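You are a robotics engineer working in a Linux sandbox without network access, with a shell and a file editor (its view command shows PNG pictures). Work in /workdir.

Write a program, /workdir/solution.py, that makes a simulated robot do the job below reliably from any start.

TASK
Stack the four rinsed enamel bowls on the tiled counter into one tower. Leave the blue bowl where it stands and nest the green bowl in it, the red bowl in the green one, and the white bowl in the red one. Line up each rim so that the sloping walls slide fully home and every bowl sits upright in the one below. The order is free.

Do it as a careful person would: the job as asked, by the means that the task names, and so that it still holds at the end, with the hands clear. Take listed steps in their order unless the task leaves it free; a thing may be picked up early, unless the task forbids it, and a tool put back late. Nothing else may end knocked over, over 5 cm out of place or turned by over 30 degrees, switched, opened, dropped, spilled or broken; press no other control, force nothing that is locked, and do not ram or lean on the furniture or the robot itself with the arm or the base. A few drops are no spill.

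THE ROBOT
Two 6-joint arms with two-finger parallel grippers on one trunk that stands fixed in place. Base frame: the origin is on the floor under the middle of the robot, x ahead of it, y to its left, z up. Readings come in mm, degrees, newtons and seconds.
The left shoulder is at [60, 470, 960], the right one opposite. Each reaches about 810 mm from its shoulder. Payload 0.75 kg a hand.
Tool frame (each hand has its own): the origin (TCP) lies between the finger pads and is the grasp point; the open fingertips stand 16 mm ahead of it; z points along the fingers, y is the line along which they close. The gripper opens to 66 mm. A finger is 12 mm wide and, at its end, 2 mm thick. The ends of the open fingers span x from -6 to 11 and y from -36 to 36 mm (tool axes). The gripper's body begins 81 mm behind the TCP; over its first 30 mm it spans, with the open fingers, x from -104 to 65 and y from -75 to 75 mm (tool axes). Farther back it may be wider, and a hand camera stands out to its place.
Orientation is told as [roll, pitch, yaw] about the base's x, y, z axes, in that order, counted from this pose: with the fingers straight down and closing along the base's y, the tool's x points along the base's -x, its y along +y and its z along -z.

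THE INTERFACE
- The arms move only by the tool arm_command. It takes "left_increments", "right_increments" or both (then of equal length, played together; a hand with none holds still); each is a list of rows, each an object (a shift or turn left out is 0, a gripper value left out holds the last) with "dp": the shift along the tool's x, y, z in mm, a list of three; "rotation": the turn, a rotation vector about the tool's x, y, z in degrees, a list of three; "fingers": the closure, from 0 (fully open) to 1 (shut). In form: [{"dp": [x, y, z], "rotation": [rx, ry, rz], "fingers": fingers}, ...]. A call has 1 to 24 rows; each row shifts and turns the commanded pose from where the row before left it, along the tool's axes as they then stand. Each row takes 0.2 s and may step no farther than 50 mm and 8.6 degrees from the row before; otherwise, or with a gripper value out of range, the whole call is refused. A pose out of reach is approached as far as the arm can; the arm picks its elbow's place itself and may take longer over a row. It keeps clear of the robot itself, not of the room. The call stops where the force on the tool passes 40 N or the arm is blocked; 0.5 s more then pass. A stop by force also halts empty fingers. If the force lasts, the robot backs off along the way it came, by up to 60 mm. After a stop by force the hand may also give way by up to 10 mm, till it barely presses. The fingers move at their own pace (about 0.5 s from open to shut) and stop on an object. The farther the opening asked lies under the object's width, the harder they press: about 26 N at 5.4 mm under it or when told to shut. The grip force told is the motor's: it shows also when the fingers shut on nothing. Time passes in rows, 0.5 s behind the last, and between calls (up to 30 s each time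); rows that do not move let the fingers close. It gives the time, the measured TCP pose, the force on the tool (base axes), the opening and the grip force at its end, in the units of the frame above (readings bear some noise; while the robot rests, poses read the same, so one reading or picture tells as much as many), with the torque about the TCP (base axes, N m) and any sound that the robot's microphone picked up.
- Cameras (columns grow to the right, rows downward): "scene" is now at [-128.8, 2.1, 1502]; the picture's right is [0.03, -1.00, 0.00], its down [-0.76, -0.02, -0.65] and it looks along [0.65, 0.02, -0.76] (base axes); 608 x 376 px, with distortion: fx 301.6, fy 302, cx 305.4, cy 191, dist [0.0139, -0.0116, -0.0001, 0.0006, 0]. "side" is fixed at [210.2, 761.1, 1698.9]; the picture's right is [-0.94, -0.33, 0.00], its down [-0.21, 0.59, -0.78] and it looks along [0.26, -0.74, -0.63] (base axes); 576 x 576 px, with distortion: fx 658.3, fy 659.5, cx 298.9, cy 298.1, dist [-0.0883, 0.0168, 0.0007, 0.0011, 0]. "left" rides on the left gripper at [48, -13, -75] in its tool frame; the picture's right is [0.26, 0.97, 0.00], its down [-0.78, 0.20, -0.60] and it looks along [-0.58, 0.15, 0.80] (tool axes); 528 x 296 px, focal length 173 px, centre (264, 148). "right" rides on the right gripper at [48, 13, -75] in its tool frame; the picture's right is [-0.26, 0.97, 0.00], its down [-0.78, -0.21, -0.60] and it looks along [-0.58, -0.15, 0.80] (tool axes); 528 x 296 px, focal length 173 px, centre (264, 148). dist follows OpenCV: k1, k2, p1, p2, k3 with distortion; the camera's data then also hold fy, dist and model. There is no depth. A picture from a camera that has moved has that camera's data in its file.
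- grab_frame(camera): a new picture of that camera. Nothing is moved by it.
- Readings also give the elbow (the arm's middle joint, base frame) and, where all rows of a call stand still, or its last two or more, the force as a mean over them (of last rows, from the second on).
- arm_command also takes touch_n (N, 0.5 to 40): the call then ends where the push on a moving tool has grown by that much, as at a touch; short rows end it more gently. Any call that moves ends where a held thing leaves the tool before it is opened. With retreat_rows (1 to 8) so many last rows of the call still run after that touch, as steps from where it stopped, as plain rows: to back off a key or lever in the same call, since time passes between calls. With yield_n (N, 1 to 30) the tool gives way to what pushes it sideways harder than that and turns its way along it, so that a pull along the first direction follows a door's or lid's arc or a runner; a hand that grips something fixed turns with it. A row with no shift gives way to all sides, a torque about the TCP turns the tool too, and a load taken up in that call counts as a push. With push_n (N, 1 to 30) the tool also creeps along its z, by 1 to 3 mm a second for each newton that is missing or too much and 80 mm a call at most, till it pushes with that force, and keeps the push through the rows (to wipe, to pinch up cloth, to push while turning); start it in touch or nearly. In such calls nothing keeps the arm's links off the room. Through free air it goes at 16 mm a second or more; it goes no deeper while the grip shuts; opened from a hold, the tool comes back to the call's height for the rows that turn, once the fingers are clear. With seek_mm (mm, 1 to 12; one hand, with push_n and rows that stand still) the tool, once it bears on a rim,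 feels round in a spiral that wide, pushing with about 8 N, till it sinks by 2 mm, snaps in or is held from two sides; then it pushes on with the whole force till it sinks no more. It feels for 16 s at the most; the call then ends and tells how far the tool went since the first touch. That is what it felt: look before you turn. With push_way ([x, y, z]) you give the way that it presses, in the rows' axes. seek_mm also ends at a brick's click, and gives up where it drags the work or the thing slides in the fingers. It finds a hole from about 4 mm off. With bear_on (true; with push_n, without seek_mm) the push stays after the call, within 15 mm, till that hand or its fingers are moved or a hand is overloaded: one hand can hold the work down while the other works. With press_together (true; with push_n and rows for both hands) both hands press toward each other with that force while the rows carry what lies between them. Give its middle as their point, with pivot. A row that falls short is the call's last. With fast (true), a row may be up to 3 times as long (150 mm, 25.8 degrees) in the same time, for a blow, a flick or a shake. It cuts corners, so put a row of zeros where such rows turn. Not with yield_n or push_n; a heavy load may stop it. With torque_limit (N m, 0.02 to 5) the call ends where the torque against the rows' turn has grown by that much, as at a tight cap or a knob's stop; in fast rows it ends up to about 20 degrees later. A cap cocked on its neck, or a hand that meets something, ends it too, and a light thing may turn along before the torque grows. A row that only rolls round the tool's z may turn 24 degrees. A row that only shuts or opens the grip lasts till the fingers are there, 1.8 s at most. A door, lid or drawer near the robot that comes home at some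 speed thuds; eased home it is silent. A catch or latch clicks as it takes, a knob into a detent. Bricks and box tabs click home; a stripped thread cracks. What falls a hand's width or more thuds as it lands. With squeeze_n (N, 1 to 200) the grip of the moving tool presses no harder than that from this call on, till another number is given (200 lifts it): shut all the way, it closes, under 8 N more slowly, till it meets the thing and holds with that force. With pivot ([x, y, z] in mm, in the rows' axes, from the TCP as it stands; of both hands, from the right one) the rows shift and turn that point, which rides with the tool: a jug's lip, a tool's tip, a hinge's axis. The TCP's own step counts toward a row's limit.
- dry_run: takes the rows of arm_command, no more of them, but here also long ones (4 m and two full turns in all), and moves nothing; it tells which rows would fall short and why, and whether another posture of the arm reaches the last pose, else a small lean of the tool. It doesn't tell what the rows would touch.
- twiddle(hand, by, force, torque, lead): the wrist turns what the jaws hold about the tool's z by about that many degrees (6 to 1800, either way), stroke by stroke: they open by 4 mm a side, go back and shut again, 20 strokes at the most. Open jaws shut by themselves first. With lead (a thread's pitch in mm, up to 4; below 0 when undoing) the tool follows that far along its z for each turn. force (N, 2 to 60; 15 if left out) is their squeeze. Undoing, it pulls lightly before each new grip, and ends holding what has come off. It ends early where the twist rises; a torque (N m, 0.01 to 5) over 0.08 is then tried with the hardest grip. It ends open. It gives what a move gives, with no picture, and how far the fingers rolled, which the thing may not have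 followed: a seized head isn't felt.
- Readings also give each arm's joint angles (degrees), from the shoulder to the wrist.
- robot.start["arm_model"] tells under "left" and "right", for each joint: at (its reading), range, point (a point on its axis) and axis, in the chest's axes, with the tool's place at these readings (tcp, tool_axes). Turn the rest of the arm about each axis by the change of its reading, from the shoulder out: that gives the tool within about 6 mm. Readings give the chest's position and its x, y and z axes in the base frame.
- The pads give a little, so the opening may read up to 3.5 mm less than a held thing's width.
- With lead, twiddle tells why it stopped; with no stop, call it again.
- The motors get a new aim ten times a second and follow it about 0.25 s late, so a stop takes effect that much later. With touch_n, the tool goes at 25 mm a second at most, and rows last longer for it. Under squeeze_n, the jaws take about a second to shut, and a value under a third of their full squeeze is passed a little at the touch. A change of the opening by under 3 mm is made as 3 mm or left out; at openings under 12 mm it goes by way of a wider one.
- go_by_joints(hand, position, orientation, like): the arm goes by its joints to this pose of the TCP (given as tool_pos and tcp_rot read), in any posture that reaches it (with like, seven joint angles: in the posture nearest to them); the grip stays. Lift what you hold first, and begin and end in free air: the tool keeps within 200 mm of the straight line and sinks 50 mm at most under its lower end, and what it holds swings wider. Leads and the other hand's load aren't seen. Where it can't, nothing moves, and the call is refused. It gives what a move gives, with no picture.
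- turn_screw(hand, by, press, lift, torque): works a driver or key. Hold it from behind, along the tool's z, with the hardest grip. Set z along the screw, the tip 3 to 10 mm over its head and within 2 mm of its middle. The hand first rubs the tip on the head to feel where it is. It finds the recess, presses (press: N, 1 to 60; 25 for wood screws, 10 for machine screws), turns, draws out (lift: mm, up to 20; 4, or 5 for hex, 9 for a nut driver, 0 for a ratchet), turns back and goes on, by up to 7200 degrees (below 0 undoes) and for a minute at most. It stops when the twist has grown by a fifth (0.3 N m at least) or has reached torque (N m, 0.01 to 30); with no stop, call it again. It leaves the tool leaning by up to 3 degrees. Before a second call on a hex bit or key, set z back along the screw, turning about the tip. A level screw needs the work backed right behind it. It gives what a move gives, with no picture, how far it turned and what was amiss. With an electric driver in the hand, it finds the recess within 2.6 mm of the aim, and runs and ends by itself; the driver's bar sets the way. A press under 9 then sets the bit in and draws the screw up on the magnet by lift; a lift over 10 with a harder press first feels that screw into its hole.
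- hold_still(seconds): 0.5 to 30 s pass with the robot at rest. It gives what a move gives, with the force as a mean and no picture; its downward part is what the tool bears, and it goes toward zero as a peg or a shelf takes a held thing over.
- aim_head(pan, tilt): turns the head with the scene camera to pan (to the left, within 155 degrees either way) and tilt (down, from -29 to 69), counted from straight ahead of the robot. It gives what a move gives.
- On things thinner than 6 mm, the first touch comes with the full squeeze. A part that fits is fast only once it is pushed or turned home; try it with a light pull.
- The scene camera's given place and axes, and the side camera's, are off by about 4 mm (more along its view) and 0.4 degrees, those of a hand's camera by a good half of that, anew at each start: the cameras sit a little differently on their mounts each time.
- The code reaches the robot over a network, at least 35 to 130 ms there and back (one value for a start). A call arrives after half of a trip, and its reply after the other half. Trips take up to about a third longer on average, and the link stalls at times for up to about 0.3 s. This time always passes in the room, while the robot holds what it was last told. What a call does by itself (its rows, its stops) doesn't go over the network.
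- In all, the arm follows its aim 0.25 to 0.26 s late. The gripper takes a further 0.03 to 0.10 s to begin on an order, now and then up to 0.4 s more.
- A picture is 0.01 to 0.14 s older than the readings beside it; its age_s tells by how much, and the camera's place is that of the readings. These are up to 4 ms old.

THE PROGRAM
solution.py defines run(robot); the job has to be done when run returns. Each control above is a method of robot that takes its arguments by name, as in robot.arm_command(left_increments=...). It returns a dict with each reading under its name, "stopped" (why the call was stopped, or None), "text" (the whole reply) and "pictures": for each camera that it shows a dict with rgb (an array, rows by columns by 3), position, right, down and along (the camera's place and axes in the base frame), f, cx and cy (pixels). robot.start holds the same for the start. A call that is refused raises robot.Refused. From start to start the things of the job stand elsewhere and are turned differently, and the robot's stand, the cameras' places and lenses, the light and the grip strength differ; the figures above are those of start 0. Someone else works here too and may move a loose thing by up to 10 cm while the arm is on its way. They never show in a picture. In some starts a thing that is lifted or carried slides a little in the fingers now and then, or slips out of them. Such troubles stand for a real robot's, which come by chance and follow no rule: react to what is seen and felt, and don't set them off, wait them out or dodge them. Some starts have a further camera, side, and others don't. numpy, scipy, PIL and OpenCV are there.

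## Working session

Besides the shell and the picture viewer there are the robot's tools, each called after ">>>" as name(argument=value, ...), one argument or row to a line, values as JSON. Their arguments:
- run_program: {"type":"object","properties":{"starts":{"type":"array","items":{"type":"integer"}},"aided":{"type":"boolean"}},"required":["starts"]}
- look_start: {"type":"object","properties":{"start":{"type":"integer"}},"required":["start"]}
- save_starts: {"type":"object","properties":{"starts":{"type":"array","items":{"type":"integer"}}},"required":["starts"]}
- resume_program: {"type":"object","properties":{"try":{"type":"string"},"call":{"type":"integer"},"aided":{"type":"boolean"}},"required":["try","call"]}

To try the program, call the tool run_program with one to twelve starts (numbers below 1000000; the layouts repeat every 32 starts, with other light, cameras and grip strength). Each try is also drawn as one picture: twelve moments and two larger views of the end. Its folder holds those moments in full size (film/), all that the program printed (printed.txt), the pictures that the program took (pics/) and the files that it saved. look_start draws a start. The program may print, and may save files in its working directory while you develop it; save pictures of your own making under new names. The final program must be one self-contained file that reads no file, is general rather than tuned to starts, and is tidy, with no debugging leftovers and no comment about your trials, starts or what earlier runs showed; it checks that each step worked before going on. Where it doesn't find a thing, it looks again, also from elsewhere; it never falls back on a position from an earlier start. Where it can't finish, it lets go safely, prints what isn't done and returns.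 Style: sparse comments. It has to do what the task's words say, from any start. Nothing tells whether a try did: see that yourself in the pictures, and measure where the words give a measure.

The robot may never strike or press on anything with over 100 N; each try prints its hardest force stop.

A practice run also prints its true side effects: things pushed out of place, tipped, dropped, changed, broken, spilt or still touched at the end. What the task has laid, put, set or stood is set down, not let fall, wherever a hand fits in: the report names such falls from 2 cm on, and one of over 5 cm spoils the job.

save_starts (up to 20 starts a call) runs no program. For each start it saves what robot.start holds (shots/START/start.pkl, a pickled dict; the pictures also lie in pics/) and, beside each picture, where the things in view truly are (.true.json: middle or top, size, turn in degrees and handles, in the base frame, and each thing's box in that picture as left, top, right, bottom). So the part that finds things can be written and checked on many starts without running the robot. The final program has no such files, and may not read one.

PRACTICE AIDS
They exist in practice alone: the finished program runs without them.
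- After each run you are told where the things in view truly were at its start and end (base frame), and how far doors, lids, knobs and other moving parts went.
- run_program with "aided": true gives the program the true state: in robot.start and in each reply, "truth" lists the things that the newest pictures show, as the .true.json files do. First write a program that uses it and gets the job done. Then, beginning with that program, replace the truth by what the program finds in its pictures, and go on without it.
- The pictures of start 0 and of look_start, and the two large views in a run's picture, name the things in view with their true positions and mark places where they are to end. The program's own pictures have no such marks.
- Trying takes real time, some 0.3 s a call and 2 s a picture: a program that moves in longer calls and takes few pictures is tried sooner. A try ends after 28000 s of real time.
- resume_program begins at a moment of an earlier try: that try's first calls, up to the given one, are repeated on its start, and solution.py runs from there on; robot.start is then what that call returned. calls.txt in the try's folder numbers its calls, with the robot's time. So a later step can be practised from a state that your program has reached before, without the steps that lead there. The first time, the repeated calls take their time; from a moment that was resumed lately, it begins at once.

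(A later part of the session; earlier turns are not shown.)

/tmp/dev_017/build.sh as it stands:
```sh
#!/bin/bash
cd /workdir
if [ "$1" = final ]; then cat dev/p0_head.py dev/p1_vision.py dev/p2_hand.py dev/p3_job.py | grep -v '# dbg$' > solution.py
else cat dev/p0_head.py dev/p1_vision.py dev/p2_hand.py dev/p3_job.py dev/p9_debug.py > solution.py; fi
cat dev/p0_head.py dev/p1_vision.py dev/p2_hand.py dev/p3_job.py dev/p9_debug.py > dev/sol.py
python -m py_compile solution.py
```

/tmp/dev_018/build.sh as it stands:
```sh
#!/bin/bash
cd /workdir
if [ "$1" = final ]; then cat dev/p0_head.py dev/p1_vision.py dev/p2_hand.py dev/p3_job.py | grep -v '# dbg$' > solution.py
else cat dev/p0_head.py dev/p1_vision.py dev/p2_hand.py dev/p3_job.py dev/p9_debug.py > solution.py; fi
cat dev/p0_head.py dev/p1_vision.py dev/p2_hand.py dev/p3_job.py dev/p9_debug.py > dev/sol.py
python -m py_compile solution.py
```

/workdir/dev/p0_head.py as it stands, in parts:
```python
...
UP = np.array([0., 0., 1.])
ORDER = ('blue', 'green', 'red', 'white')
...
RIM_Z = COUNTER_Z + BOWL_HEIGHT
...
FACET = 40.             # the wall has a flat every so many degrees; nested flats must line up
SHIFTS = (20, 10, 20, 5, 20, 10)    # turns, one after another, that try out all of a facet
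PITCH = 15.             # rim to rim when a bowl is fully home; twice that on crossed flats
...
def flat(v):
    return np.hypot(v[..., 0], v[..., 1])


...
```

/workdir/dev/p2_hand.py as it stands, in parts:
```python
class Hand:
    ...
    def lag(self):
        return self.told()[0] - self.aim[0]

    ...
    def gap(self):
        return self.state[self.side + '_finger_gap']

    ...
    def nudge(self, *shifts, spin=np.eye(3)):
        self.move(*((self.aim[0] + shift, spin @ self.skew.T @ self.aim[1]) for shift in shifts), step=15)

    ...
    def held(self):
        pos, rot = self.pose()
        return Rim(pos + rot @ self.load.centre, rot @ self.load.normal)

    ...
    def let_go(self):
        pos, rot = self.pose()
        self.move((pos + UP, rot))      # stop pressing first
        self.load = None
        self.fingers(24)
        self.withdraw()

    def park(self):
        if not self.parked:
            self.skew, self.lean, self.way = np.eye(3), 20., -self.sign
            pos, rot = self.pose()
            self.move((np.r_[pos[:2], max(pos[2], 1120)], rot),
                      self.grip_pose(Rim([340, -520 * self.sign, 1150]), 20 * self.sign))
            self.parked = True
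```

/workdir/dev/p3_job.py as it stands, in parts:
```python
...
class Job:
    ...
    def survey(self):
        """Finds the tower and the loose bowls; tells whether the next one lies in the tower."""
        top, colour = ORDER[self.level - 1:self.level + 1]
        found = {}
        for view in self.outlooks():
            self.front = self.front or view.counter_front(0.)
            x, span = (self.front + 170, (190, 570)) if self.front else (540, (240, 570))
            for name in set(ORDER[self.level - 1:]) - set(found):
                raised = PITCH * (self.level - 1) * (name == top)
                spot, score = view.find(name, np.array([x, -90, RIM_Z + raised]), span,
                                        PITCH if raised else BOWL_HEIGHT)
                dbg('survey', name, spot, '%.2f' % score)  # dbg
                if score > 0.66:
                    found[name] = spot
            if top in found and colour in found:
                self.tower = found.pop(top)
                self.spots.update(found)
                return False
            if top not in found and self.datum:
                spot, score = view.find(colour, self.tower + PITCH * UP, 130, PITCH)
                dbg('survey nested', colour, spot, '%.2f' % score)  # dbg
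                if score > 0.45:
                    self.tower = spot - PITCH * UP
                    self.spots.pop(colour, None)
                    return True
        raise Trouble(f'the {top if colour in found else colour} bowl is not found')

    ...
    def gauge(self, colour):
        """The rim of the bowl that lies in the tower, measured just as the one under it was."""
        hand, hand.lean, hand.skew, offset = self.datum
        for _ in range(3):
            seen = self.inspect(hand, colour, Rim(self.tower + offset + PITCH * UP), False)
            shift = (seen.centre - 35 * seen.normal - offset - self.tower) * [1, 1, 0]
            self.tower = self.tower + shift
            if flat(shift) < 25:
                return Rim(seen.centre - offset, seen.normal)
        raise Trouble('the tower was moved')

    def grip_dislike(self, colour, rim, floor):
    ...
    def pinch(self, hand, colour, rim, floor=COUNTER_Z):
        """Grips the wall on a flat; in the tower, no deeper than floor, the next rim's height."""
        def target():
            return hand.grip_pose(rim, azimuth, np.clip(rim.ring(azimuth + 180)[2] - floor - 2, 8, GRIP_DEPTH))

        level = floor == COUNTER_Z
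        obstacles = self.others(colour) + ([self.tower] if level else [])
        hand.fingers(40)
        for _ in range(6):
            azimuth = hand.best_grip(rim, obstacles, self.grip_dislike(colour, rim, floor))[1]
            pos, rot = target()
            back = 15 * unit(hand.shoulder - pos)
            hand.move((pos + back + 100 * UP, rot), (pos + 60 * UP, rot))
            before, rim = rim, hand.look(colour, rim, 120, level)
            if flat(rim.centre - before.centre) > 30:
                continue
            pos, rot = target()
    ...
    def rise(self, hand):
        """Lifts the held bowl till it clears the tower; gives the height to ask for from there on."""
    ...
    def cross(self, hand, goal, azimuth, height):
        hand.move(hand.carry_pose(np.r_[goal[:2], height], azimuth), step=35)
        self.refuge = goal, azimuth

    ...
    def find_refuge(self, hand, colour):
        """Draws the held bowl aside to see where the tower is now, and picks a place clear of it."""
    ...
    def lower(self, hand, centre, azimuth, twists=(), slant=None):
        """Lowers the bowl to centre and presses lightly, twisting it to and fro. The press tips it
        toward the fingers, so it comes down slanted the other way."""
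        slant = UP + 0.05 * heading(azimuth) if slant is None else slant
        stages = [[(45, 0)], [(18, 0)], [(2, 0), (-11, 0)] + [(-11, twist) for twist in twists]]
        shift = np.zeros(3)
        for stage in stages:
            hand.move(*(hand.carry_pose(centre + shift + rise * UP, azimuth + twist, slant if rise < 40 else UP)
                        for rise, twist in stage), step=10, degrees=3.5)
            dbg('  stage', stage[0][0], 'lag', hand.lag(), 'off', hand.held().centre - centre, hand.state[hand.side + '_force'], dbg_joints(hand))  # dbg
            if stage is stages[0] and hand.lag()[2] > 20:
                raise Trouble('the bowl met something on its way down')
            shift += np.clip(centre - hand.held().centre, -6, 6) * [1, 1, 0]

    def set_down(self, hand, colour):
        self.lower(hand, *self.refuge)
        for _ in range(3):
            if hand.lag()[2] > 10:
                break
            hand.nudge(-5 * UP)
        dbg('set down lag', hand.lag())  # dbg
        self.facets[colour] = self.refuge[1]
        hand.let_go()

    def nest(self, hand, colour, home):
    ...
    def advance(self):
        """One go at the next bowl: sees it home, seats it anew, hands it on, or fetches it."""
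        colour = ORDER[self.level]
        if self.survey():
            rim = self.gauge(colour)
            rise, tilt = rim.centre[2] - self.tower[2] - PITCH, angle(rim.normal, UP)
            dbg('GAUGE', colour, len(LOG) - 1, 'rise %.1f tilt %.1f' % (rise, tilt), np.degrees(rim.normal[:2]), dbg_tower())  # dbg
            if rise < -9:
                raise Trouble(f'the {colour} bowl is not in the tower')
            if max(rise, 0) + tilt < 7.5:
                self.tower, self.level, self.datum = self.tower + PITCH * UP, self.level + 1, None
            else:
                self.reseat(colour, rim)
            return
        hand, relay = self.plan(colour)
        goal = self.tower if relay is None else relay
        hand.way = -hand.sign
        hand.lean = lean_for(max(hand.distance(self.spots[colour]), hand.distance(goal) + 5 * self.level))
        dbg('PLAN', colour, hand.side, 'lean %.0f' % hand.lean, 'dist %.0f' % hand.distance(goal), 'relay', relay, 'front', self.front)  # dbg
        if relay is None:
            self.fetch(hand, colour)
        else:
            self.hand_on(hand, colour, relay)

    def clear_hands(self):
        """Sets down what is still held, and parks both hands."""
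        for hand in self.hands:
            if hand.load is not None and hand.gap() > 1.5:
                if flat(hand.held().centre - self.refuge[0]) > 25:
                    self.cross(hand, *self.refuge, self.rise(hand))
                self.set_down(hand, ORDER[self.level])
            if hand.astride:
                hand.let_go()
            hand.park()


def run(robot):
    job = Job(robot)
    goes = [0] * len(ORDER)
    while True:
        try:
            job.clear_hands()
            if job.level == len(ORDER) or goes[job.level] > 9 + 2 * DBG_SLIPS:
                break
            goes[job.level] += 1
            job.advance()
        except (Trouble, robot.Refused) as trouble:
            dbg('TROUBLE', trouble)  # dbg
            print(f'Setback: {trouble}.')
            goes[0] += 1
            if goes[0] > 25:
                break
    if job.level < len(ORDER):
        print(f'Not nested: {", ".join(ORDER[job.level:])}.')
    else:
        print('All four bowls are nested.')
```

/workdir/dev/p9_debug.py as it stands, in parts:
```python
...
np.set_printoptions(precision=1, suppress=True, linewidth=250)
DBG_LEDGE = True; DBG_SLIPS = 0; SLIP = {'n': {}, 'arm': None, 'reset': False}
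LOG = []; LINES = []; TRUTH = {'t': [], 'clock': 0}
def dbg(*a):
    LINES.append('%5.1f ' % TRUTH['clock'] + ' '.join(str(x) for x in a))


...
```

```bash
cd /workdir && cat > dev/t_seq.py <<'EOF'
import numpy as np, itertools
rng=np.random.default_rng(0); N=6000; K=30
w=rng.choice([3.,4.5,6,8,10],N); d=np.clip(rng.normal(5.5-0.5*w,1.8),-1,7); p0=rng.uniform(-20,20,N)
nz=rng.normal(0,2.,(K,N)); nd=rng.normal(0,2.,(K,N))
def sim(seq):
    p=p0.copy(); n=np.full(N,K)
    for k in range(K):
        ok=np.abs((p+nz[k]+20)%40-20)<w
        n=np.where(ok&(n==K),k+1,n); p=p+seq[k%len(seq)]-d+nd[k]
    return n
def show(s):
    n=sim(s); print(s,'mean %.2f  >6 %.3f >12 %.4f'%(n.mean(),(n>6).mean(),(n>12).mean()))
for s in [(20,10,20,5,20,10),(20,-10,20,-5,20,-10),(25,)]+[(k,) for k in (12,14,16,18,28,30,32)]: show(s)
res=[]
for s in itertools.product(range(8,36,3),repeat=2):
    n=sim(s); res.append((n.mean(),s))
for m,s in sorted(res)[:8]: show(s)
EOF
python dev/t_seq.py
```

```text
(20, 10, 20, 5, 20, 10) mean 3.39  >6 0.127 >12 0.0367
(20, -10, 20, -5, 20, -10) mean 3.66  >6 0.125 >12 0.0463
(25,) mean 3.56  >6 0.139 >12 0.0442
(12,) mean 3.02  >6 0.081 >12 0.0130
(14,) mean 2.94  >6 0.081 >12 0.0167
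(16,) mean 2.98  >6 0.090 >12 0.0193
(18,) mean 3.06  >6 0.092 >12 0.0208
(28,) mean 3.07  >6 0.098 >12 0.0200
(30,) mean 3.06  >6 0.096 >12 0.0222
(32,) mean 3.11  >6 0.089 >12 0.0220
(14, 14) mean 2.94  >6 0.081 >12 0.0167
(29, 29) mean 2.98  >6 0.086 >12 0.0178
(14, 17) mean 2.98  >6 0.082 >12 0.0168
(17, 14) mean 3.00  >6 0.091 >12 0.0197
(29, 32) mean 3.01  >6 0.093 >12 0.0203
(26, 32) mean 3.01  >6 0.093 >12 0.0180
(17, 17) mean 3.03  >6 0.094 >12 0.0207
(14, 11) mean 3.04  >6 0.091 >12 0.0185
```

```bash
cd /workdir && cp /tmp/dev_018/p2_hand.py /tmp/dev_018/p0_head.py /tmp/dev_018/p3_job.py dev/ && sed -i 's/^DBG_LEDGE = True/DBG_LEDGE = False/' dev/p9_debug.py && python - <<'EOF'
p='dev/p3_job.py'; s=open(p).read()
def rep(a,b):
    global s
    assert s.count(a)==1,a
    s=s.replace(a,b)
rep("for further in SHIFTS:","for _ in range(6):")
rep("self.facets[colour] = azimuth + further\n","self.facets[colour] = azimuth - 0.35 * FACET * hand.way\n")
rep("""                    self.spots.pop(colour, None)
""","")
rep("""                self.tower, self.level, self.datum = self.tower + PITCH * UP, self.level + 1, None
""","""                self.tower, self.level, self.datum = self.tower + PITCH * UP, self.level + 1, None
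                del self.spots[colour]
""")
rep("""            if stage is stages[0] and hand.lag()[2] > 20:
""","""            if stage is stages[0] and hand.lag()[2] > 20:
                self.find_refuge(hand, ORDER[self.level])
""")
s=s[:s.index("def run(robot):")].rstrip()+'''

    def release(self):
        for hand in self.hands:
            if hand.astride:
                self.attempt(hand.let_go)

    def attempt(self, step):
        try:
            step()
        except (Trouble, self.robot.Refused) as trouble:
            dbg('TROUBLE', trouble)  # dbg
            print(f'Setback: {trouble}.')
            return False
        return True


def run(robot):
    job = Job(robot)
    goes = dict.fromkeys(range(1, len(ORDER)), 14)
    while True:
        if not any(job.attempt(job.clear_hands) for _ in range(4)):
            job.release()
            if not job.attempt(job.clear_hands):
                print('The hands could not be drawn clear.')
                break
        if not goes.get(job.level):
            break
        goes[job.level] -= 1
        job.attempt(job.advance)
    left = ORDER[job.level:]
    print(f'Not nested: {", ".join(left)}.' if left else 'All four bowls are nested.')
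'''
open(p,'w').write(s)
EOF
dev/build.sh; grep -n "astride" dev/p*.py
```

```text
dev/p2_hand.py:17:        self.astride = False    # the fingers may be down in a bowl
dev/p2_hand.py:137:        """The fingers astride the wall, leaning along it; azimuth points from them to the middle."""
dev/p2_hand.py:221:        self.astride = False
dev/p3_job.py:139:            pos, hand.astride = pos - hand.lag() * [0, 0, 1], True
dev/p3_job.py:358:            if hand.astride:
dev/p3_job.py:364:            if hand.astride:
```

```bash
cd /workdir && python - <<'EOF'
p='dev/p3_job.py'; s=open(p).read()
def rep(a,b):
    global s
    assert s.count(a)==1,a
    s=s.replace(a,b)
rep('''        for _ in range(3):
            if hand.lag()[2] > 10:
                break
            hand.nudge(-5 * UP)
        dbg('set down lag', hand.lag())  # dbg
        self.facets[colour] = self.refuge[1]
        hand.let_go()
''','''        self.facets[colour] = self.refuge[1]
        hand.put_down(self.refuge[0][2])
''')
s=s[:s.index("    def clear_hands(self):")].rstrip()+'''

    def clear_hands(self, anywhere=False):
        """Sets down what is still held, at its refuge or just where it is, and parks both hands."""
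        for hand in self.hands:
            holding = hand.load is not None and hand.gap() > 1.5
            if holding and anywhere:
                hand.put_down(RIM_Z)
            elif holding:
                if flat(hand.held().centre - self.refuge[0]) > 25:
                    self.cross(hand, *self.refuge, self.rise(hand))
                self.set_down(hand, ORDER[self.level])
            elif hand.astride:
                hand.let_go()
            hand.park()

    def attempt(self, step, **options):
        try:
            step(**options)
        except (Trouble, self.robot.Refused) as trouble:
            dbg('TROUBLE', trouble)  # dbg
            print(f'Setback: {trouble}.')
            return False
        return True


def run(robot):
    job = Job(robot)
    goes = dict.fromkeys(range(1, len(ORDER)), 14)
    while True:
        clear = any(job.attempt(job.clear_hands, anywhere=count > 2) for count in range(6))
        if not clear or not goes.get(job.level):
            break
        goes[job.level] -= 1
        job.attempt(job.advance)
    loose = ORDER[job.level:]
    print(f'Not nested: {", ".join(loose)}.' if loose else 'All four bowls are nested.')
    if not clear:
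        print('The hands could not be drawn clear.')
'''
open(p,'w').write(s)
p='dev/p2_hand.py'; s=open(p).read()
rep('''    def park(self):
''','''    def put_down(self, rim_height):
        """Sinks till something bears the held bowl, and lets go."""
        while self.lag()[2] < 10 and self.held().centre[2] - self.lag()[2] > rim_height - 22:
            self.nudge(-5 * UP)
        dbg('set down lag', self.lag(), self.held().centre[2] - rim_height)  # dbg
        self.let_go()

    def park(self):
''')
open(p,'w').write(s)
EOF
dev/build.sh; grep -h "set down lag" runs/01[5-9]*/notes.txt | sed -E 's/.*lag//' | tr -d '\n' | sed -E 's/ +/ /g'
```

```text
 [ 1.8 -0.5 11.8] [ 1.2 0.4 13.7] [-0.3 0.9 12.5] [ 5. -1.4 14.6] [ 4.2 -0.6 12.1] [ 4.2 -1.5 10.9] [ 1.5 0.6 10.5] [ 0.8 0.1 11.5] [-0.1 0.3 11.3] [ 2.4 -0.3 12.4] [ 0.6 0.1 10.6] [ 2.2 -0.2 11.8] [ 2.4 -0.3 11.9] [ 3.7 -3.7 10. ] [ 4.3 -1.6 12.9] [ 5.4 -1.4 13.7] [ 4.2 -3.7 13.3] [ 0.5 -0.3 10.3] [ 0.7 1.7 10.4] [ 4.8 0.5 10.6] [ 2.5 0.5 13.7] [ 5.4 -1.9 12.5] [ 6.2 -2.2 13.6] [ 2.4 1.7 10.8]
```

>>> run_program(
  starts=[64,65,66,67,68,69,70,71,72,73,74,75],
  aided=true,
)

```text
start 64: the program ran to its end; ended at 232 s after 173 calls; force stops 0; side effects: none; picture: runs/020_start64/film.png
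truly, at the start (base frame, mm): enamel bowl middle [559.0, -184.0, 951.0], turned 112.0 degrees; enamel bowl top [505.0, 12.0, 924.0], turned -97.0 degrees; enamel bowl middle [559.0, 261.0, 951.0], turned -165.0 degrees; enamel bowl top [560.0, -186.0, 924.0], turned 112.0 degrees; enamel bowl middle [591.0, -481.0, 951.0], turned -54.0 degrees; enamel bowl top [561.0, 262.0, 924.0], turned -165.0 degrees; enamel bowl middle [505.0, 10.0, 951.0], turned -97.0 degrees
truly, at the end (base frame, mm): enamel bowl middle [508.0, 18.0, 966.0], turned 130.0 degrees; enamel bowl top [509.0, 16.0, 924.0], turned -110.0 degrees; enamel bowl middle [507.0, 17.0, 981.0], turned 170.0 degrees; enamel bowl top [509.0, 16.0, 939.0], turned 130.0 degrees; enamel bowl middle [511.0, 17.0, 996.0], turned 10.0 degrees; enamel bowl top [509.0, 16.0, 954.0], turned 170.0 degrees; pink dish cloth middle [387.0, -734.0, 921.0], its own corners [[283.0, -636.0, 921.0], [287.0, -833.0, 921.0], [486.0, -829.0, 921.0], [481.0, -632.0, 921.0]], 100% lying open; stove oven dial middle [390.0, 658.0, 833.0], turned to 0.0 degrees (shut 0.0, open 260.0)
truly, parts that move: stove oven dial turns from 0 (shut) to 260 (open) degrees: 0 at the start, 0 to 0 on the way, 0 at the end; stove front right knob turns from 0 (shut) to 160 (open) degrees: 0 at the start, 0 to 0 on the way, 0 at the end; left hot plate heat dial turns from 210 (shut) to 0 (open) degrees: 210 at the start, 210 to 210 on the way, 210 at the end; blender speed dial turns from 0 (shut) to 110 (open) degrees: 0 at the start, 0 to 0 on the way, 0 at the end; right hot plate heat dial turns from 210 (shut) to 0 (open) degrees: 210 at the start, 210 to 210 on the way, 210 at the end; dish cabinet right drawer slides from 0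 (shut) to 312 (open) mm: 0 at the start, 0 to 0 on the way, 0 at the end; dish cabinet left drawer slides from 0 (shut) to 312 (open) mm: 0 at the start, 0 to 0 on the way, 0 at the end
Setback: stopped in row 5 (right hand): the held thing left the tool; the commanded pose is now the measured one.
All four bowls are nested.

start 65: the program ran to its end; ended at 177 s after 132 calls; force stops 0; side effects: none; picture: runs/020_start65/film.png
truly, at the start (base frame, mm): enamel bowl middle [504.0, -210.0, 951.0], turned 90.0 degrees; enamel bowl top [594.0, -34.0, 924.0], turned 4.0 degrees; enamel bowl middle [519.0, 234.0, 951.0], turned -68.0 degrees; enamel bowl top [504.0, -212.0, 924.0], turned 90.0 degrees; enamel bowl middle [525.0, -457.0, 951.0], turned 79.0 degrees; enamel bowl top [518.0, 236.0, 924.0], turned -68.0 degrees; stove oven dial middle [390.0, 657.0, 833.0], turned to 0.0 degrees (shut 0.0, open 260.0); enamel bowl middle [596.0, -34.0, 951.0], turned 4.0 degrees
truly, at the end (base frame, mm): enamel bowl middle [589.0, -38.0, 966.0], turned 125.0 degrees; enamel bowl top [590.0, -40.0, 924.0], turned 5.0 degrees; enamel bowl middle [590.0, -42.0, 982.0], turned -115.0 degrees; enamel bowl top [591.0, -40.0, 939.0], turned 125.0 degrees; enamel bowl middle [589.0, -38.0, 997.0], turned 125.0 degrees; enamel bowl top [591.0, -40.0, 955.0], turned -115.0 degrees; pink dish cloth middle [387.0, -734.0, 921.0], its own corners [[283.0, -636.0, 921.0], [287.0, -833.0, 921.0], [486.0, -829.0, 921.0], [481.0, -632.0, 921.0]], 100% lying open; stove oven dial middle [390.0, 657.0, 833.0], turned to 0.0 degrees (shut 0.0, open 260.0); stove front right knob middle [391.0, 814.0, 833.0], turned to 0.0 degrees (shut 0.0, open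 160.0)
truly, parts that move: stove oven dial turns from 0 (shut) to 260 (open) degrees: 0 at the start, 0 to 0 on the way, 0 at the end; stove front right knob turns from 0 (shut) to 160 (open) degrees: 0 at the start, 0 to 0 on the way, 0 at the end; left hot plate heat dial turns from 210 (shut) to 0 (open) degrees: 210 at the start, 210 to 210 on the way, 210 at the end; right hot plate heat dial turns from 210 (shut) to 0 (open) degrees: 210 at the start, 210 to 210 on the way, 210 at the end; blender speed dial turns from 0 (shut) to 110 (open) degrees: 0 at the start, 0 to 0 on the way, 0 at the end; dish cabinet right drawer slides from 0 (shut) to 312 (open) mm: 0 at the start, 0 to 0 on the way, 0 at the end; dish cabinet left drawer slides from 0 (shut) to 312 (open) mm: 0 at the start, 0 to 0 on the way, 0 at the end
All four bowls are nested.

start 66: the program ran to its end; ended at 202 s after 154 calls; force stops 0; side effects: none; picture: runs/020_start66/film.png
truly, at the start (base frame, mm): enamel bowl middle [543.0, -241.0, 951.0], turned 128.0 degrees; enamel bowl top [617.0, 25.0, 924.0], turned -6.0 degrees; enamel bowl middle [508.0, 230.0, 951.0], turned -153.0 degrees; enamel bowl top [544.0, -243.0, 924.0], turned 128.0 degrees; enamel bowl middle [529.0, -478.0, 951.0], turned 11.0 degrees; enamel bowl top [510.0, 231.0, 924.0], turned -153.0 degrees; enamel bowl middle [619.0, 25.0, 951.0], turned -6.0 degrees
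truly, at the end (base frame, mm): enamel bowl middle [598.0, 29.0, 966.0], turned 150.0 degrees; enamel bowl top [600.0, 28.0, 924.0], turned -10.0 degrees; enamel bowl middle [599.0, 28.0, 982.0], turned -170.0 degrees; enamel bowl top [600.0, 28.0, 939.0], turned 150.0 degrees; enamel bowl middle [603.0, 29.0, 998.0], turned 30.0 degrees; enamel bowl top [601.0, 28.0, 955.0], turned -170.0 degrees; pink dish cloth middle [387.0, -734.0, 921.0], its own corners [[283.0, -636.0, 921.0], [287.0, -833.0, 921.0], [486.0, -829.0, 921.0], [481.0, -632.0, 921.0]], 100% lying open; stove oven dial middle [390.0, 657.0, 833.0], turned to 0.0 degrees (shut 0.0, open 260.0); stove front right knob middle [391.0, 814.0, 833.0], turned to 0.0 degrees (shut 0.0, open 160.0)
truly, parts that move: stove oven dial turns from 0 (shut) to 260 (open) degrees: 0 at the start, 0 to 0 on the way, 0 at the end; stove front right knob turns from 0 (shut) to 160 (open) degrees: 0 at the start, 0 to 0 on the way, 0 at the end; right hot plate heat dial turns from 210 (shut) to 0 (open) degrees: 210 at the start, 210 to 210 on the way, 210 at the end; left hot plate heat dial turns from 210 (shut) to 0 (open) degrees: 210 at the start, 210 to 210 on the way, 210 at the end; dish cabinet right drawer slides from 0 (shut) to 312 (open) mm: 0 at the start, 0 to 0 on the way, 0 at the end; blender speed dial turns from 0 (shut) to 110 (open) degrees: 0 at the start, 0 to 0 on the way, 0 at the end; dish cabinet left drawer slides from 0 (shut) to 312 (open) mm: 0 at the start, 0 to 0 on the way, 0 at the end
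All four bowls are nested.

start 67: the program ran to its end; ended at 162 s after 122 calls; force stops 0; side effects: none; picture: runs/020_start67/film.png
truly, at the start (base frame, mm): enamel bowl middle [449.0, -212.0, 951.0], turned 80.0 degrees; enamel bowl top [560.0, 1.0, 924.0], turned -83.0 degrees; enamel bowl middle [520.0, 289.0, 951.0], turned -95.0 degrees; enamel bowl top [449.0, -214.0, 924.0], turned 80.0 degrees; enamel bowl middle [459.0, -448.0, 951.0], turned -107.0 degrees; enamel bowl top [520.0, 291.0, 924.0], turned -95.0 degrees; enamel bowl middle [560.0, -1.0, 951.0], turned -83.0 degrees
truly, at the end (base frame, mm): enamel bowl middle [545.0, 3.0, 966.0], turned 109.0 degrees; enamel bowl top [546.0, 1.0, 924.0], turned -91.0 degrees; enamel bowl middle [545.0, -1.0, 982.0], turned -131.0 degrees; enamel bowl top [546.0, 1.0, 939.0], turned 109.0 degrees; enamel bowl middle [547.0, -1.0, 997.0], turned -51.0 degrees; enamel bowl top [546.0, 2.0, 956.0], turned -131.0 degrees; pink dish cloth middle [337.0, -734.0, 921.0], its own corners [[233.0, -636.0, 921.0], [237.0, -833.0, 921.0], [436.0, -829.0, 921.0], [431.0, -632.0, 921.0]], 100% lying open; stove oven dial middle [340.0, 657.0, 833.0], turned to 0.0 degrees (shut 0.0, open 260.0); stove front right knob middle [341.0, 814.0, 833.0], turned to 0.0 degrees (shut 0.0, open 160.0)
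truly, parts that move: stove oven dial turns from 0 (shut) to 260 (open) degrees: 0 at the start, 0 to 0 on the way, 0 at the end; stove front right knob turns from 0 (shut) to 160 (open) degrees: 0 at the start, 0 to 0 on the way, 0 at the end; left hot plate heat dial turns from 210 (shut) to 0 (open) degrees: 210 at the start, 210 to 210 on the way, 210 at the end; blender speed dial turns from 0 (shut) to 110 (open) degrees: 0 at the start, 0 to 0 on the way, 0 at the end; right hot plate heat dial turns from 210 (shut) to 0 (open) degrees: 210 at the start, 210 to 210 on the way, 210 at the end; dish cabinet right drawer slides from 0 (shut) to 312 (open) mm: 0 at the start, 0 to 0 on the way, 0 at the end; dish cabinet left drawer slides from 0 (shut) to 312 (open) mm: 0 at the start, 0 to 0 on the way, 0 at the end
All four bowls are nested.

start 68: the program ran to its end; ended at 152 s after 112 calls; force stops 0; side effects: none; picture: runs/020_start68/film.png
truly, at the start (base frame, mm): enamel bowl middle [499.0, -215.0, 951.0], turned 78.0 degrees; enamel bowl top [532.0, 0.0, 924.0], turned -86.0 degrees; enamel bowl middle [589.0, 256.0, 951.0], turned 125.0 degrees; enamel bowl top [499.0, -217.0, 924.0], turned 78.0 degrees; enamel bowl middle [541.0, -481.0, 951.0], turned -118.0 degrees; enamel bowl top [590.0, 254.0, 924.0], turned 125.0 degrees; enamel bowl middle [532.0, -2.0, 951.0], turned -86.0 degrees; left hot plate heat dial middle [689.0, -160.0, 959.0], turned to 210.0 degrees (shut 210.0, open 0.0)
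truly, at the end (base frame, mm): enamel bowl middle [526.0, -5.0, 966.0], turned 69.0 degrees; enamel bowl top [525.0, -7.0, 924.0], turned -91.0 degrees; enamel bowl middle [524.0, -5.0, 981.0], turned 109.0 degrees; enamel bowl top [525.0, -7.0, 939.0], turned 69.0 degrees; enamel bowl middle [526.0, -9.0, 996.0], turned -51.0 degrees; enamel bowl top [525.0, -7.0, 954.0], turned 109.0 degrees; pink dish cloth middle [337.0, -734.0, 921.0], its own corners [[233.0, -636.0, 921.0], [237.0, -833.0, 921.0], [436.0, -829.0, 921.0], [431.0, -632.0, 921.0]], 100% lying open; stove oven dial middle [340.0, 657.0, 833.0], turned to 0.0 degrees (shut 0.0, open 260.0)
truly, parts that move: left hot plate heat dial turns from 210 (shut) to 0 (open) degrees: 210 at the start, 210 to 210 on the way, 210 at the end; stove oven dial turns from 0 (shut) to 260 (open) degrees: 0 at the start, 0 to 0 on the way, 0 at the end; stove front right knob turns from 0 (shut) to 160 (open) degrees: 0 at the start, 0 to 0 on the way, 0 at the end; blender speed dial turns from 0 (shut) to 110 (open) degrees: 0 at the start, 0 to 0 on the way, 0 at the end; right hot plate heat dial turns from 210 (shut) to 0 (open) degrees: 210 at the start, 210 to 210 on the way, 210 at the end; dish cabinet right drawer slides from 0 (shut) to 312 (open) mm: 0 at the start, 0 to 0 on the way, 0 at the end; dish cabinet left drawer slides from 0 (shut) to 312 (open) mm: 0 at the start, 0 to 0 on the way, 0 at the end
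All four bowls are nested.

start 69: the program ran to its end; ended at 230 s after 188 calls; force stops 0; side effects: none; picture: runs/020_start69/film.png
truly, at the start (base frame, mm): enamel bowl middle [523.0, -218.0, 951.0], turned -180.0 degrees; enamel bowl top [606.0, 30.0, 924.0], turned -83.0 degrees; enamel bowl middle [674.0, 258.0, 951.0], turned 2.0 degrees; enamel bowl top [525.0, -218.0, 924.0], turned -180.0 degrees; enamel bowl middle [543.0, -451.0, 951.0], turned -44.0 degrees; pink dish cloth middle [387.0, -734.0, 921.0], its own corners [[283.0, -636.0, 921.0], [287.0, -833.0, 921.0], [486.0, -829.0, 921.0], [481.0, -632.0, 921.0]], 100% lying open; enamel bowl middle [606.0, 28.0, 951.0], turned -83.0 degrees
truly, at the end (base frame, mm): enamel bowl middle [591.0, 35.0, 966.0], turned -123.0 degrees; enamel bowl top [592.0, 37.0, 924.0], turned -83.0 degrees; enamel bowl middle [594.0, 35.0, 981.0], turned -43.0 degrees; enamel bowl top [592.0, 37.0, 939.0], turned -123.0 degrees; enamel bowl middle [594.0, 38.0, 996.0], turned 37.0 degrees; enamel bowl top [592.0, 37.0, 954.0], turned -43.0 degrees; pink dish cloth middle [387.0, -734.0, 921.0], its own corners [[283.0, -636.0, 921.0], [287.0, -833.0, 921.0], [486.0, -829.0, 921.0], [481.0, -632.0, 921.0]], 100% lying open; stove oven dial middle [390.0, 658.0, 833.0], turned to 0.0 degrees (shut 0.0, open 260.0); stove front right knob middle [390.0, 814.0, 833.0], turned to 0.0 degrees (shut 0.0, open 160.0)
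truly, parts that move: stove oven dial turns from 0 (shut) to 260 (open) degrees: 0 at the start, 0 to 0 on the way, 0 at the end; stove front right knob turns from 0 (shut) to 160 (open) degrees: 0 at the start, 0 to 0 on the way, 0 at the end; right hot plate heat dial turns from 210 (shut) to 0 (open) degrees: 210 at the start, 210 to 210 on the way, 210 at the end; left hot plate heat dial turns from 210 (shut) to 0 (open) degrees: 210 at the start, 210 to 210 on the way, 210 at the end; dish cabinet right drawer slides from 0 (shut) to 312 (open) mm: 0 at the start, 0 to 0 on the way, 0 at the end; blender speed dial turns from 0 (shut) to 110 (open) degrees: 0 at the start, 0 to 0 on the way, 0 at the end; dish cabinet left drawer slides from 0 (shut) to 312 (open) mm: 0 at the start, 0 to 0 on the way, 0 at the end
All four bowls are nested.

start 70: the program ran to its end; ended at 345 s after 287 calls; force stops 0; side effects: none; picture: runs/020_start70/film.png
truly, at the start (base frame, mm): enamel bowl middle [663.0, -192.0, 951.0], turned 27.0 degrees; enamel bowl top [635.0, 29.0, 924.0], turned -172.0 degrees; enamel bowl middle [556.0, 216.0, 951.0], turned 10.0 degrees; enamel bowl top [661.0, -193.0, 924.0], turned 27.0 degrees; enamel bowl middle [575.0, -403.0, 951.0], turned 176.0 degrees; enamel bowl top [554.0, 216.0, 924.0], turned 10.0 degrees; enamel bowl middle [633.0, 29.0, 951.0], turned -172.0 degrees
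truly, at the end (base frame, mm): enamel bowl middle [636.0, 38.0, 966.0], turned 25.0 degrees; enamel bowl top [634.0, 37.0, 924.0], turned -175.0 degrees; enamel bowl middle [635.0, 35.0, 981.0], turned -55.0 degrees; enamel bowl top [634.0, 37.0, 939.0], turned 25.0 degrees; enamel bowl middle [633.0, 38.0, 997.0], turned 145.0 degrees; enamel bowl top [634.0, 37.0, 954.0], turned -55.0 degrees; pink dish cloth middle [437.0, -734.0, 921.0], its own corners [[333.0, -636.0, 921.0], [337.0, -833.0, 921.0], [536.0, -829.0, 921.0], [531.0, -632.0, 921.0]], 100% lying open; stove oven dial middle [440.0, 657.0, 833.0], turned to 0.0 degrees (shut 0.0, open 260.0); stove front right knob middle [441.0, 814.0, 833.0], turned to 0.0 degrees (shut 0.0, open 160.0)
truly, parts that move: stove oven dial turns from 0 (shut) to 260 (open) degrees: 0 at the start, 0 to 0 on the way, 0 at the end; stove front right knob turns from 0 (shut) to 160 (open) degrees: 0 at the start, 0 to 0 on the way, 0 at the end; left hot plate heat dial turns from 210 (shut) to 0 (open) degrees: 210 at the start, 210 to 210 on the way, 210 at the end; right hot plate heat dial turns from 210 (shut) to 0 (open) degrees: 210 at the start, 210 to 210 on the way, 210 at the end; dish cabinet right drawer slides from 0 (shut) to 312 (open) mm: 0 at the start, 0 to 0 on the way, 0 at the end; blender speed dial turns from 0 (shut) to 110 (open) degrees: 0 at the start, 0 to 0 on the way, 0 at the end; dish cabinet left drawer slides from 0 (shut) to 312 (open) mm: 0 at the start, 0 to 0 on the way, 0 at the end
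Setback: no firm grip on the red bowl.
Setback: stopped in row 3 (left hand): the held thing left the tool; the commanded pose is now the measured one.
All four bowls are nested.

start 71: the program ran to its end; ended at 139 s after 104 calls; force stops 0; side effects: none; picture: runs/020_start71/film.png
truly, at the start (base frame, mm): enamel bowl middle [404.0, -203.0, 951.0], turned -78.0 degrees; enamel bowl top [484.0, 16.0, 924.0], turned 18.0 degrees; enamel bowl middle [545.0, 239.0, 951.0], turned 165.0 degrees; enamel bowl top [404.0, -201.0, 924.0], turned -78.0 degrees; enamel bowl middle [510.0, -506.0, 951.0], turned -105.0 degrees; enamel bowl top [547.0, 239.0, 924.0], turned 165.0 degrees; enamel bowl middle [486.0, 17.0, 951.0], turned 18.0 degrees; stove oven dial middle [290.0, 657.0, 833.0], turned to 0.0 degrees (shut 0.0, open 260.0); left hot plate heat dial middle [639.0, -160.0, 959.0], turned to 210.0 degrees (shut 210.0, open 0.0); right hot plate heat dial middle [638.0, -380.0, 959.0], turned to 210.0 degrees (shut 210.0, open 0.0)
truly, at the end (base frame, mm): enamel bowl middle [482.0, 15.0, 966.0], turned -64.0 degrees; enamel bowl top [481.0, 17.0, 924.0], turned 16.0 degrees; enamel bowl middle [479.0, 18.0, 981.0], turned 136.0 degrees; enamel bowl top [481.0, 17.0, 939.0], turned -64.0 degrees; enamel bowl middle [482.0, 15.0, 996.0], turned -64.0 degrees; enamel bowl top [481.0, 17.0, 955.0], turned 136.0 degrees; pink dish cloth middle [287.0, -734.0, 921.0], its own corners [[183.0, -636.0, 921.0], [187.0, -833.0, 921.0], [386.0, -829.0, 921.0], [381.0, -632.0, 921.0]], 100% lying open; stove oven dial middle [290.0, 657.0, 833.0], turned to 0.0 degrees (shut 0.0, open 260.0); right hot plate heat dial middle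 [638.0, -380.0, 959.0], turned to 210.0 degrees (shut 210.0, open 0.0)
truly, parts that move: stove oven dial turns from 0 (shut) to 260 (open) degrees: 0 at the start, 0 to 0 on the way, 0 at the end; left hot plate heat dial turns from 210 (shut) to 0 (open) degrees: 210 at the start, 210 to 210 on the way, 210 at the end; right hot plate heat dial turns from 210 (shut) to 0 (open) degrees: 210 at the start, 210 to 210 on the way, 210 at the end; stove front right knob turns from 0 (shut) to 160 (open) degrees: 0 at the start, 0 to 0 on the way, 0 at the end; blender speed dial turns from 0 (shut) to 110 (open) degrees: 0 at the start, 0 to 0 on the way, 0 at the end; dish cabinet right drawer slides from 0 (shut) to 312 (open) mm: 0 at the start, 0 to 0 on the way, 0 at the end; dish cabinet left drawer slides from 0 (shut) to 312 (open) mm: 0 at the start, 0 to 0 on the way, 0 at the end
All four bowls are nested.

start 72: the program ran to its end; ended at 153 s after 112 calls; force stops 0; side effects: none; picture: runs/020_start72/film.png
truly, at the start (base frame, mm): enamel bowl middle [593.0, -211.0, 951.0], turned -81.0 degrees; enamel bowl top [492.0, 28.0, 924.0], turned 2.0 degrees; enamel bowl middle [559.0, 233.0, 951.0], turned 104.0 degrees; enamel bowl top [593.0, -209.0, 924.0], turned -81.0 degrees; enamel bowl middle [631.0, -451.0, 951.0], turned 100.0 degrees; enamel bowl top [560.0, 231.0, 924.0], turned 104.0 degrees; pink dish cloth middle [387.0, -734.0, 921.0], its own corners [[283.0, -636.0, 921.0], [287.0, -833.0, 921.0], [486.0, -829.0, 921.0], [481.0, -632.0, 921.0]], 100% lying open; stove oven dial middle [390.0, 657.0, 833.0], turned to 0.0 degrees (shut 0.0, open 260.0)
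truly, at the end (base frame, mm): enamel bowl middle [498.0, 29.0, 966.0], turned -62.0 degrees; enamel bowl top [497.0, 31.0, 924.0], turned 18.0 degrees; enamel bowl middle [496.0, 33.0, 981.0], turned 98.0 degrees; enamel bowl top [497.0, 31.0, 939.0], turned -62.0 degrees; enamel bowl middle [495.0, 32.0, 996.0], turned 138.0 degrees; enamel bowl top [497.0, 31.0, 954.0], turned 98.0 degrees; pink dish cloth middle [387.0, -734.0, 921.0], its own corners [[283.0, -636.0, 921.0], [287.0, -833.0, 921.0], [486.0, -829.0, 921.0], [481.0, -632.0, 921.0]], 100% lying open; stove oven dial middle [390.0, 657.0, 833.0], turned to 0.0 degrees (shut 0.0, open 260.0); stove front right knob middle [391.0, 814.0, 833.0], turned to 0.0 degrees (shut 0.0, open 160.0)
truly, parts that move: stove oven dial turns from 0 (shut) to 260 (open) degrees: 0 at the start, 0 to 0 on the way, 0 at the end; stove front right knob turns from 0 (shut) to 160 (open) degrees: 0 at the start, 0 to 0 on the way, 0 at the end; left hot plate heat dial turns from 210 (shut) to 0 (open) degrees: 210 at the start, 210 to 210 on the way, 210 at the end; blender speed dial turns from 0 (shut) to 110 (open) degrees: 0 at the start, 0 to 0 on the way, 0 at the end; right hot plate heat dial turns from 210 (shut) to 0 (open) degrees: 210 at the start, 210 to 210 on the way, 210 at the end; dish cabinet left drawer slides from 0 (shut) to 312 (open) mm: 0 at the start, 0 to 0 on the way, 0 at the end; dish cabinet right drawer slides from 0 (shut) to 312 (open) mm: 0 at the start, 0 to 0 on the way, 0 at the end
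All four bowls are nested.

start 73: the program ran to its end; ended at 170 s after 128 calls; force stops 0; side effects: none; picture: runs/020_start73/film.png
truly, at the start (base frame, mm): enamel bowl middle [454.0, -244.0, 951.0], turned 52.0 degrees; enamel bowl top [560.0, -40.0, 924.0], turned -80.0 degrees; enamel bowl middle [461.0, 225.0, 951.0], turned 59.0 degrees; enamel bowl top [453.0, -246.0, 924.0], turned 52.0 degrees; enamel bowl middle [512.0, -478.0, 951.0], turned -25.0 degrees; enamel bowl top [460.0, 223.0, 924.0], turned 59.0 degrees; enamel bowl middle [560.0, -42.0, 951.0], turned -80.0 degrees; stove oven dial middle [340.0, 657.0, 833.0], turned to 0.0 degrees (shut 0.0, open 260.0); left hot plate heat dial middle [689.0, -160.0, 959.0], turned to 210.0 degrees (shut 210.0, open 0.0)
truly, at the end (base frame, mm): enamel bowl middle [552.0, -37.0, 966.0], turned 88.0 degrees; enamel bowl top [552.0, -40.0, 924.0], turned -72.0 degrees; enamel bowl middle [555.0, -39.0, 982.0], turned 8.0 degrees; enamel bowl top [552.0, -40.0, 939.0], turned 88.0 degrees; enamel bowl middle [555.0, -39.0, 997.0], turned 8.0 degrees; enamel bowl top [553.0, -39.0, 956.0], turned 8.0 degrees; pink dish cloth middle [337.0, -734.0, 921.0], its own corners [[233.0, -636.0, 921.0], [237.0, -833.0, 921.0], [436.0, -829.0, 921.0], [431.0, -632.0, 921.0]], 100% lying open; stove oven dial middle [340.0, 657.0, 833.0], turned to 0.0 degrees (shut 0.0, open 260.0); stove front right knob middle [341.0, 814.0, 833.0], turned to 0.0 degrees (shut 0.0, open 160.0)
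truly, parts that move: stove oven dial turns from 0 (shut) to 260 (open) degrees: 0 at the start, 0 to 0 on the way, 0 at the end; left hot plate heat dial turns from 210 (shut) to 0 (open) degrees: 210 at the start, 210 to 210 on the way, 210 at the end; stove front right knob turns from 0 (shut) to 160 (open) degrees: 0 at the start, 0 to 0 on the way, 0 at the end; right hot plate heat dial turns from 210 (shut) to 0 (open) degrees: 210 at the start, 210 to 210 on the way, 210 at the end; blender speed dial turns from 0 (shut) to 110 (open) degrees: 0 at the start, 0 to 0 on the way, 0 at the end; dish cabinet right drawer slides from 0 (shut) to 312 (open) mm: 0 at the start, 0 to 0 on the way, 0 at the end; dish cabinet left drawer slides from 0 (shut) to 312 (open) mm: 0 at the start, 0 to 0 on the way, 0 at the end
All four bowls are nested.

start 74: the program ran to its end; ended at 147 s after 114 calls; force stops 0; side effects: none; picture: runs/020_start74/film.png
truly, at the start (base frame, mm): enamel bowl middle [512.0, -226.0, 951.0], turned -12.0 degrees; enamel bowl top [463.0, -6.0, 924.0], turned -148.0 degrees; enamel bowl middle [504.0, 229.0, 951.0], turned -120.0 degrees; enamel bowl top [510.0, -226.0, 924.0], turned -12.0 degrees; enamel bowl middle [515.0, -443.0, 951.0], turned -138.0 degrees; enamel bowl top [505.0, 231.0, 924.0], turned -120.0 degrees; enamel bowl middle [461.0, -7.0, 951.0], turned -148.0 degrees; stove oven dial middle [290.0, 658.0, 833.0], turned to 0.0 degrees (shut 0.0, open 260.0); left hot plate heat dial middle [639.0, -160.0, 959.0], turned to 210.0 degrees (shut 210.0, open 0.0); right hot plate heat dial middle [639.0, -380.0, 959.0], turned to 210.0 degrees (shut 210.0, open 0.0)
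truly, at the end (base frame, mm): enamel bowl middle [472.0, -7.0, 966.0], turned 14.0 degrees; enamel bowl top [470.0, -7.0, 924.0], turned -146.0 degrees; enamel bowl middle [468.0, -9.0, 981.0], turned -146.0 degrees; enamel bowl top [470.0, -7.0, 939.0], turned 14.0 degrees; enamel bowl middle [471.0, -9.0, 996.0], turned -66.0 degrees; enamel bowl top [470.0, -7.0, 954.0], turned -146.0 degrees; pink dish cloth middle [287.0, -734.0, 921.0], its own corners [[183.0, -636.0, 921.0], [187.0, -833.0, 921.0], [386.0, -829.0, 921.0], [381.0, -632.0, 921.0]], 100% lying open; stove oven dial middle [290.0, 658.0, 833.0], turned to 0.0 degrees (shut 0.0, open 260.0); stove front right knob middle [290.0, 814.0, 833.0], turned to 0.0 degrees (shut 0.0, open 160.0); right hot plate heat dial middle [639.0, -380.0, 959.0], turned to 210.0 degrees (shut 210.0, open 0.0)
truly, parts that move: stove oven dial turns from 0 (shut) to 260 (open) degrees: 0 at the start, 0 to 0 on the way, 0 at the end; left hot plate heat dial turns from 210 (shut) to 0 (open) degrees: 210 at the start, 210 to 210 on the way, 210 at the end; right hot plate heat dial turns from 210 (shut) to 0 (open) degrees: 210 at the start, 210 to 210 on the way, 210 at the end; stove front right knob turns from 0 (shut) to 160 (open) degrees: 0 at the start, 0 to 0 on the way, 0 at the end; blender speed dial turns from 0 (shut) to 110 (open) degrees: 0 at the start, 0 to 0 on the way, 0 at the end; dish cabinet right drawer slides from 0 (shut) to 312 (open) mm: 0 at the start, 0 to 0 on the way, 0 at the end; dish cabinet left drawer slides from 0 (shut) to 312 (open) mm: 0 at the start, 0 to 0 on the way, 0 at the end
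All four bowls are nested.

start 75: the program ran to its end; ended at 157 s after 114 calls; force stops 0; side effects: none; picture: runs/020_start75/film.png
truly, at the start (base frame, mm): enamel bowl middle [625.0, -196.0, 951.0], turned 164.0 degrees; enamel bowl top [495.0, 16.0, 924.0], turned -18.0 degrees; enamel bowl middle [556.0, 228.0, 951.0], turned 68.0 degrees; enamel bowl top [627.0, -197.0, 924.0], turned 164.0 degrees; enamel bowl middle [618.0, -405.0, 951.0], turned -106.0 degrees; enamel bowl top [555.0, 226.0, 924.0], turned 68.0 degrees; pink dish cloth middle [387.0, -734.0, 921.0], its own corners [[283.0, -636.0, 921.0], [287.0, -833.0, 921.0], [486.0, -829.0, 921.0], [481.0, -632.0, 921.0]], 100% lying open; enamel bowl middle [497.0, 15.0, 951.0], turned -18.0 degrees
truly, at the end (base frame, mm): enamel bowl middle [501.0, 22.0, 966.0], turned 176.0 degrees; enamel bowl top [504.0, 22.0, 924.0], turned -24.0 degrees; enamel bowl middle [505.0, 23.0, 981.0], turned 56.0 degrees; enamel bowl top [504.0, 22.0, 939.0], turned 176.0 degrees; enamel bowl middle [505.0, 19.0, 996.0], turned -64.0 degrees; enamel bowl top [504.0, 22.0, 954.0], turned 56.0 degrees; pink dish cloth middle [387.0, -734.0, 921.0], its own corners [[283.0, -636.0, 921.0], [287.0, -833.0, 921.0], [486.0, -829.0, 921.0], [481.0, -632.0, 921.0]], 100% lying open; stove oven dial middle [390.0, 658.0, 833.0], turned to 0.0 degrees (shut 0.0, open 260.0); stove front right knob middle [390.0, 814.0, 833.0], turned to 0.0 degrees (shut 0.0, open 160.0)
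truly, parts that move: stove oven dial turns from 0 (shut) to 260 (open) degrees: 0 at the start, 0 to 0 on the way, 0 at the end; stove front right knob turns from 0 (shut) to 160 (open) degrees: 0 at the start, 0 to 0 on the way, 0 at the end; left hot plate heat dial turns from 210 (shut) to 0 (open) degrees: 210 at the start, 210 to 210 on the way, 210 at the end; blender speed dial turns from 0 (shut) to 110 (open) degrees: 0 at the start, 0 to 0 on the way, 0 at the end; right hot plate heat dial turns from 210 (shut) to 0 (open) degrees: 210 at the start, 210 to 210 on the way, 210 at the end; dish cabinet left drawer slides from 0 (shut) to 312 (open) mm: 0 at the start, 0 to 0 on the way, 0 at the end; dish cabinet right drawer slides from 0 (shut) to 312 (open) mm: 0 at the start, 0 to 0 on the way, 0 at the end
All four bowls are nested.
```

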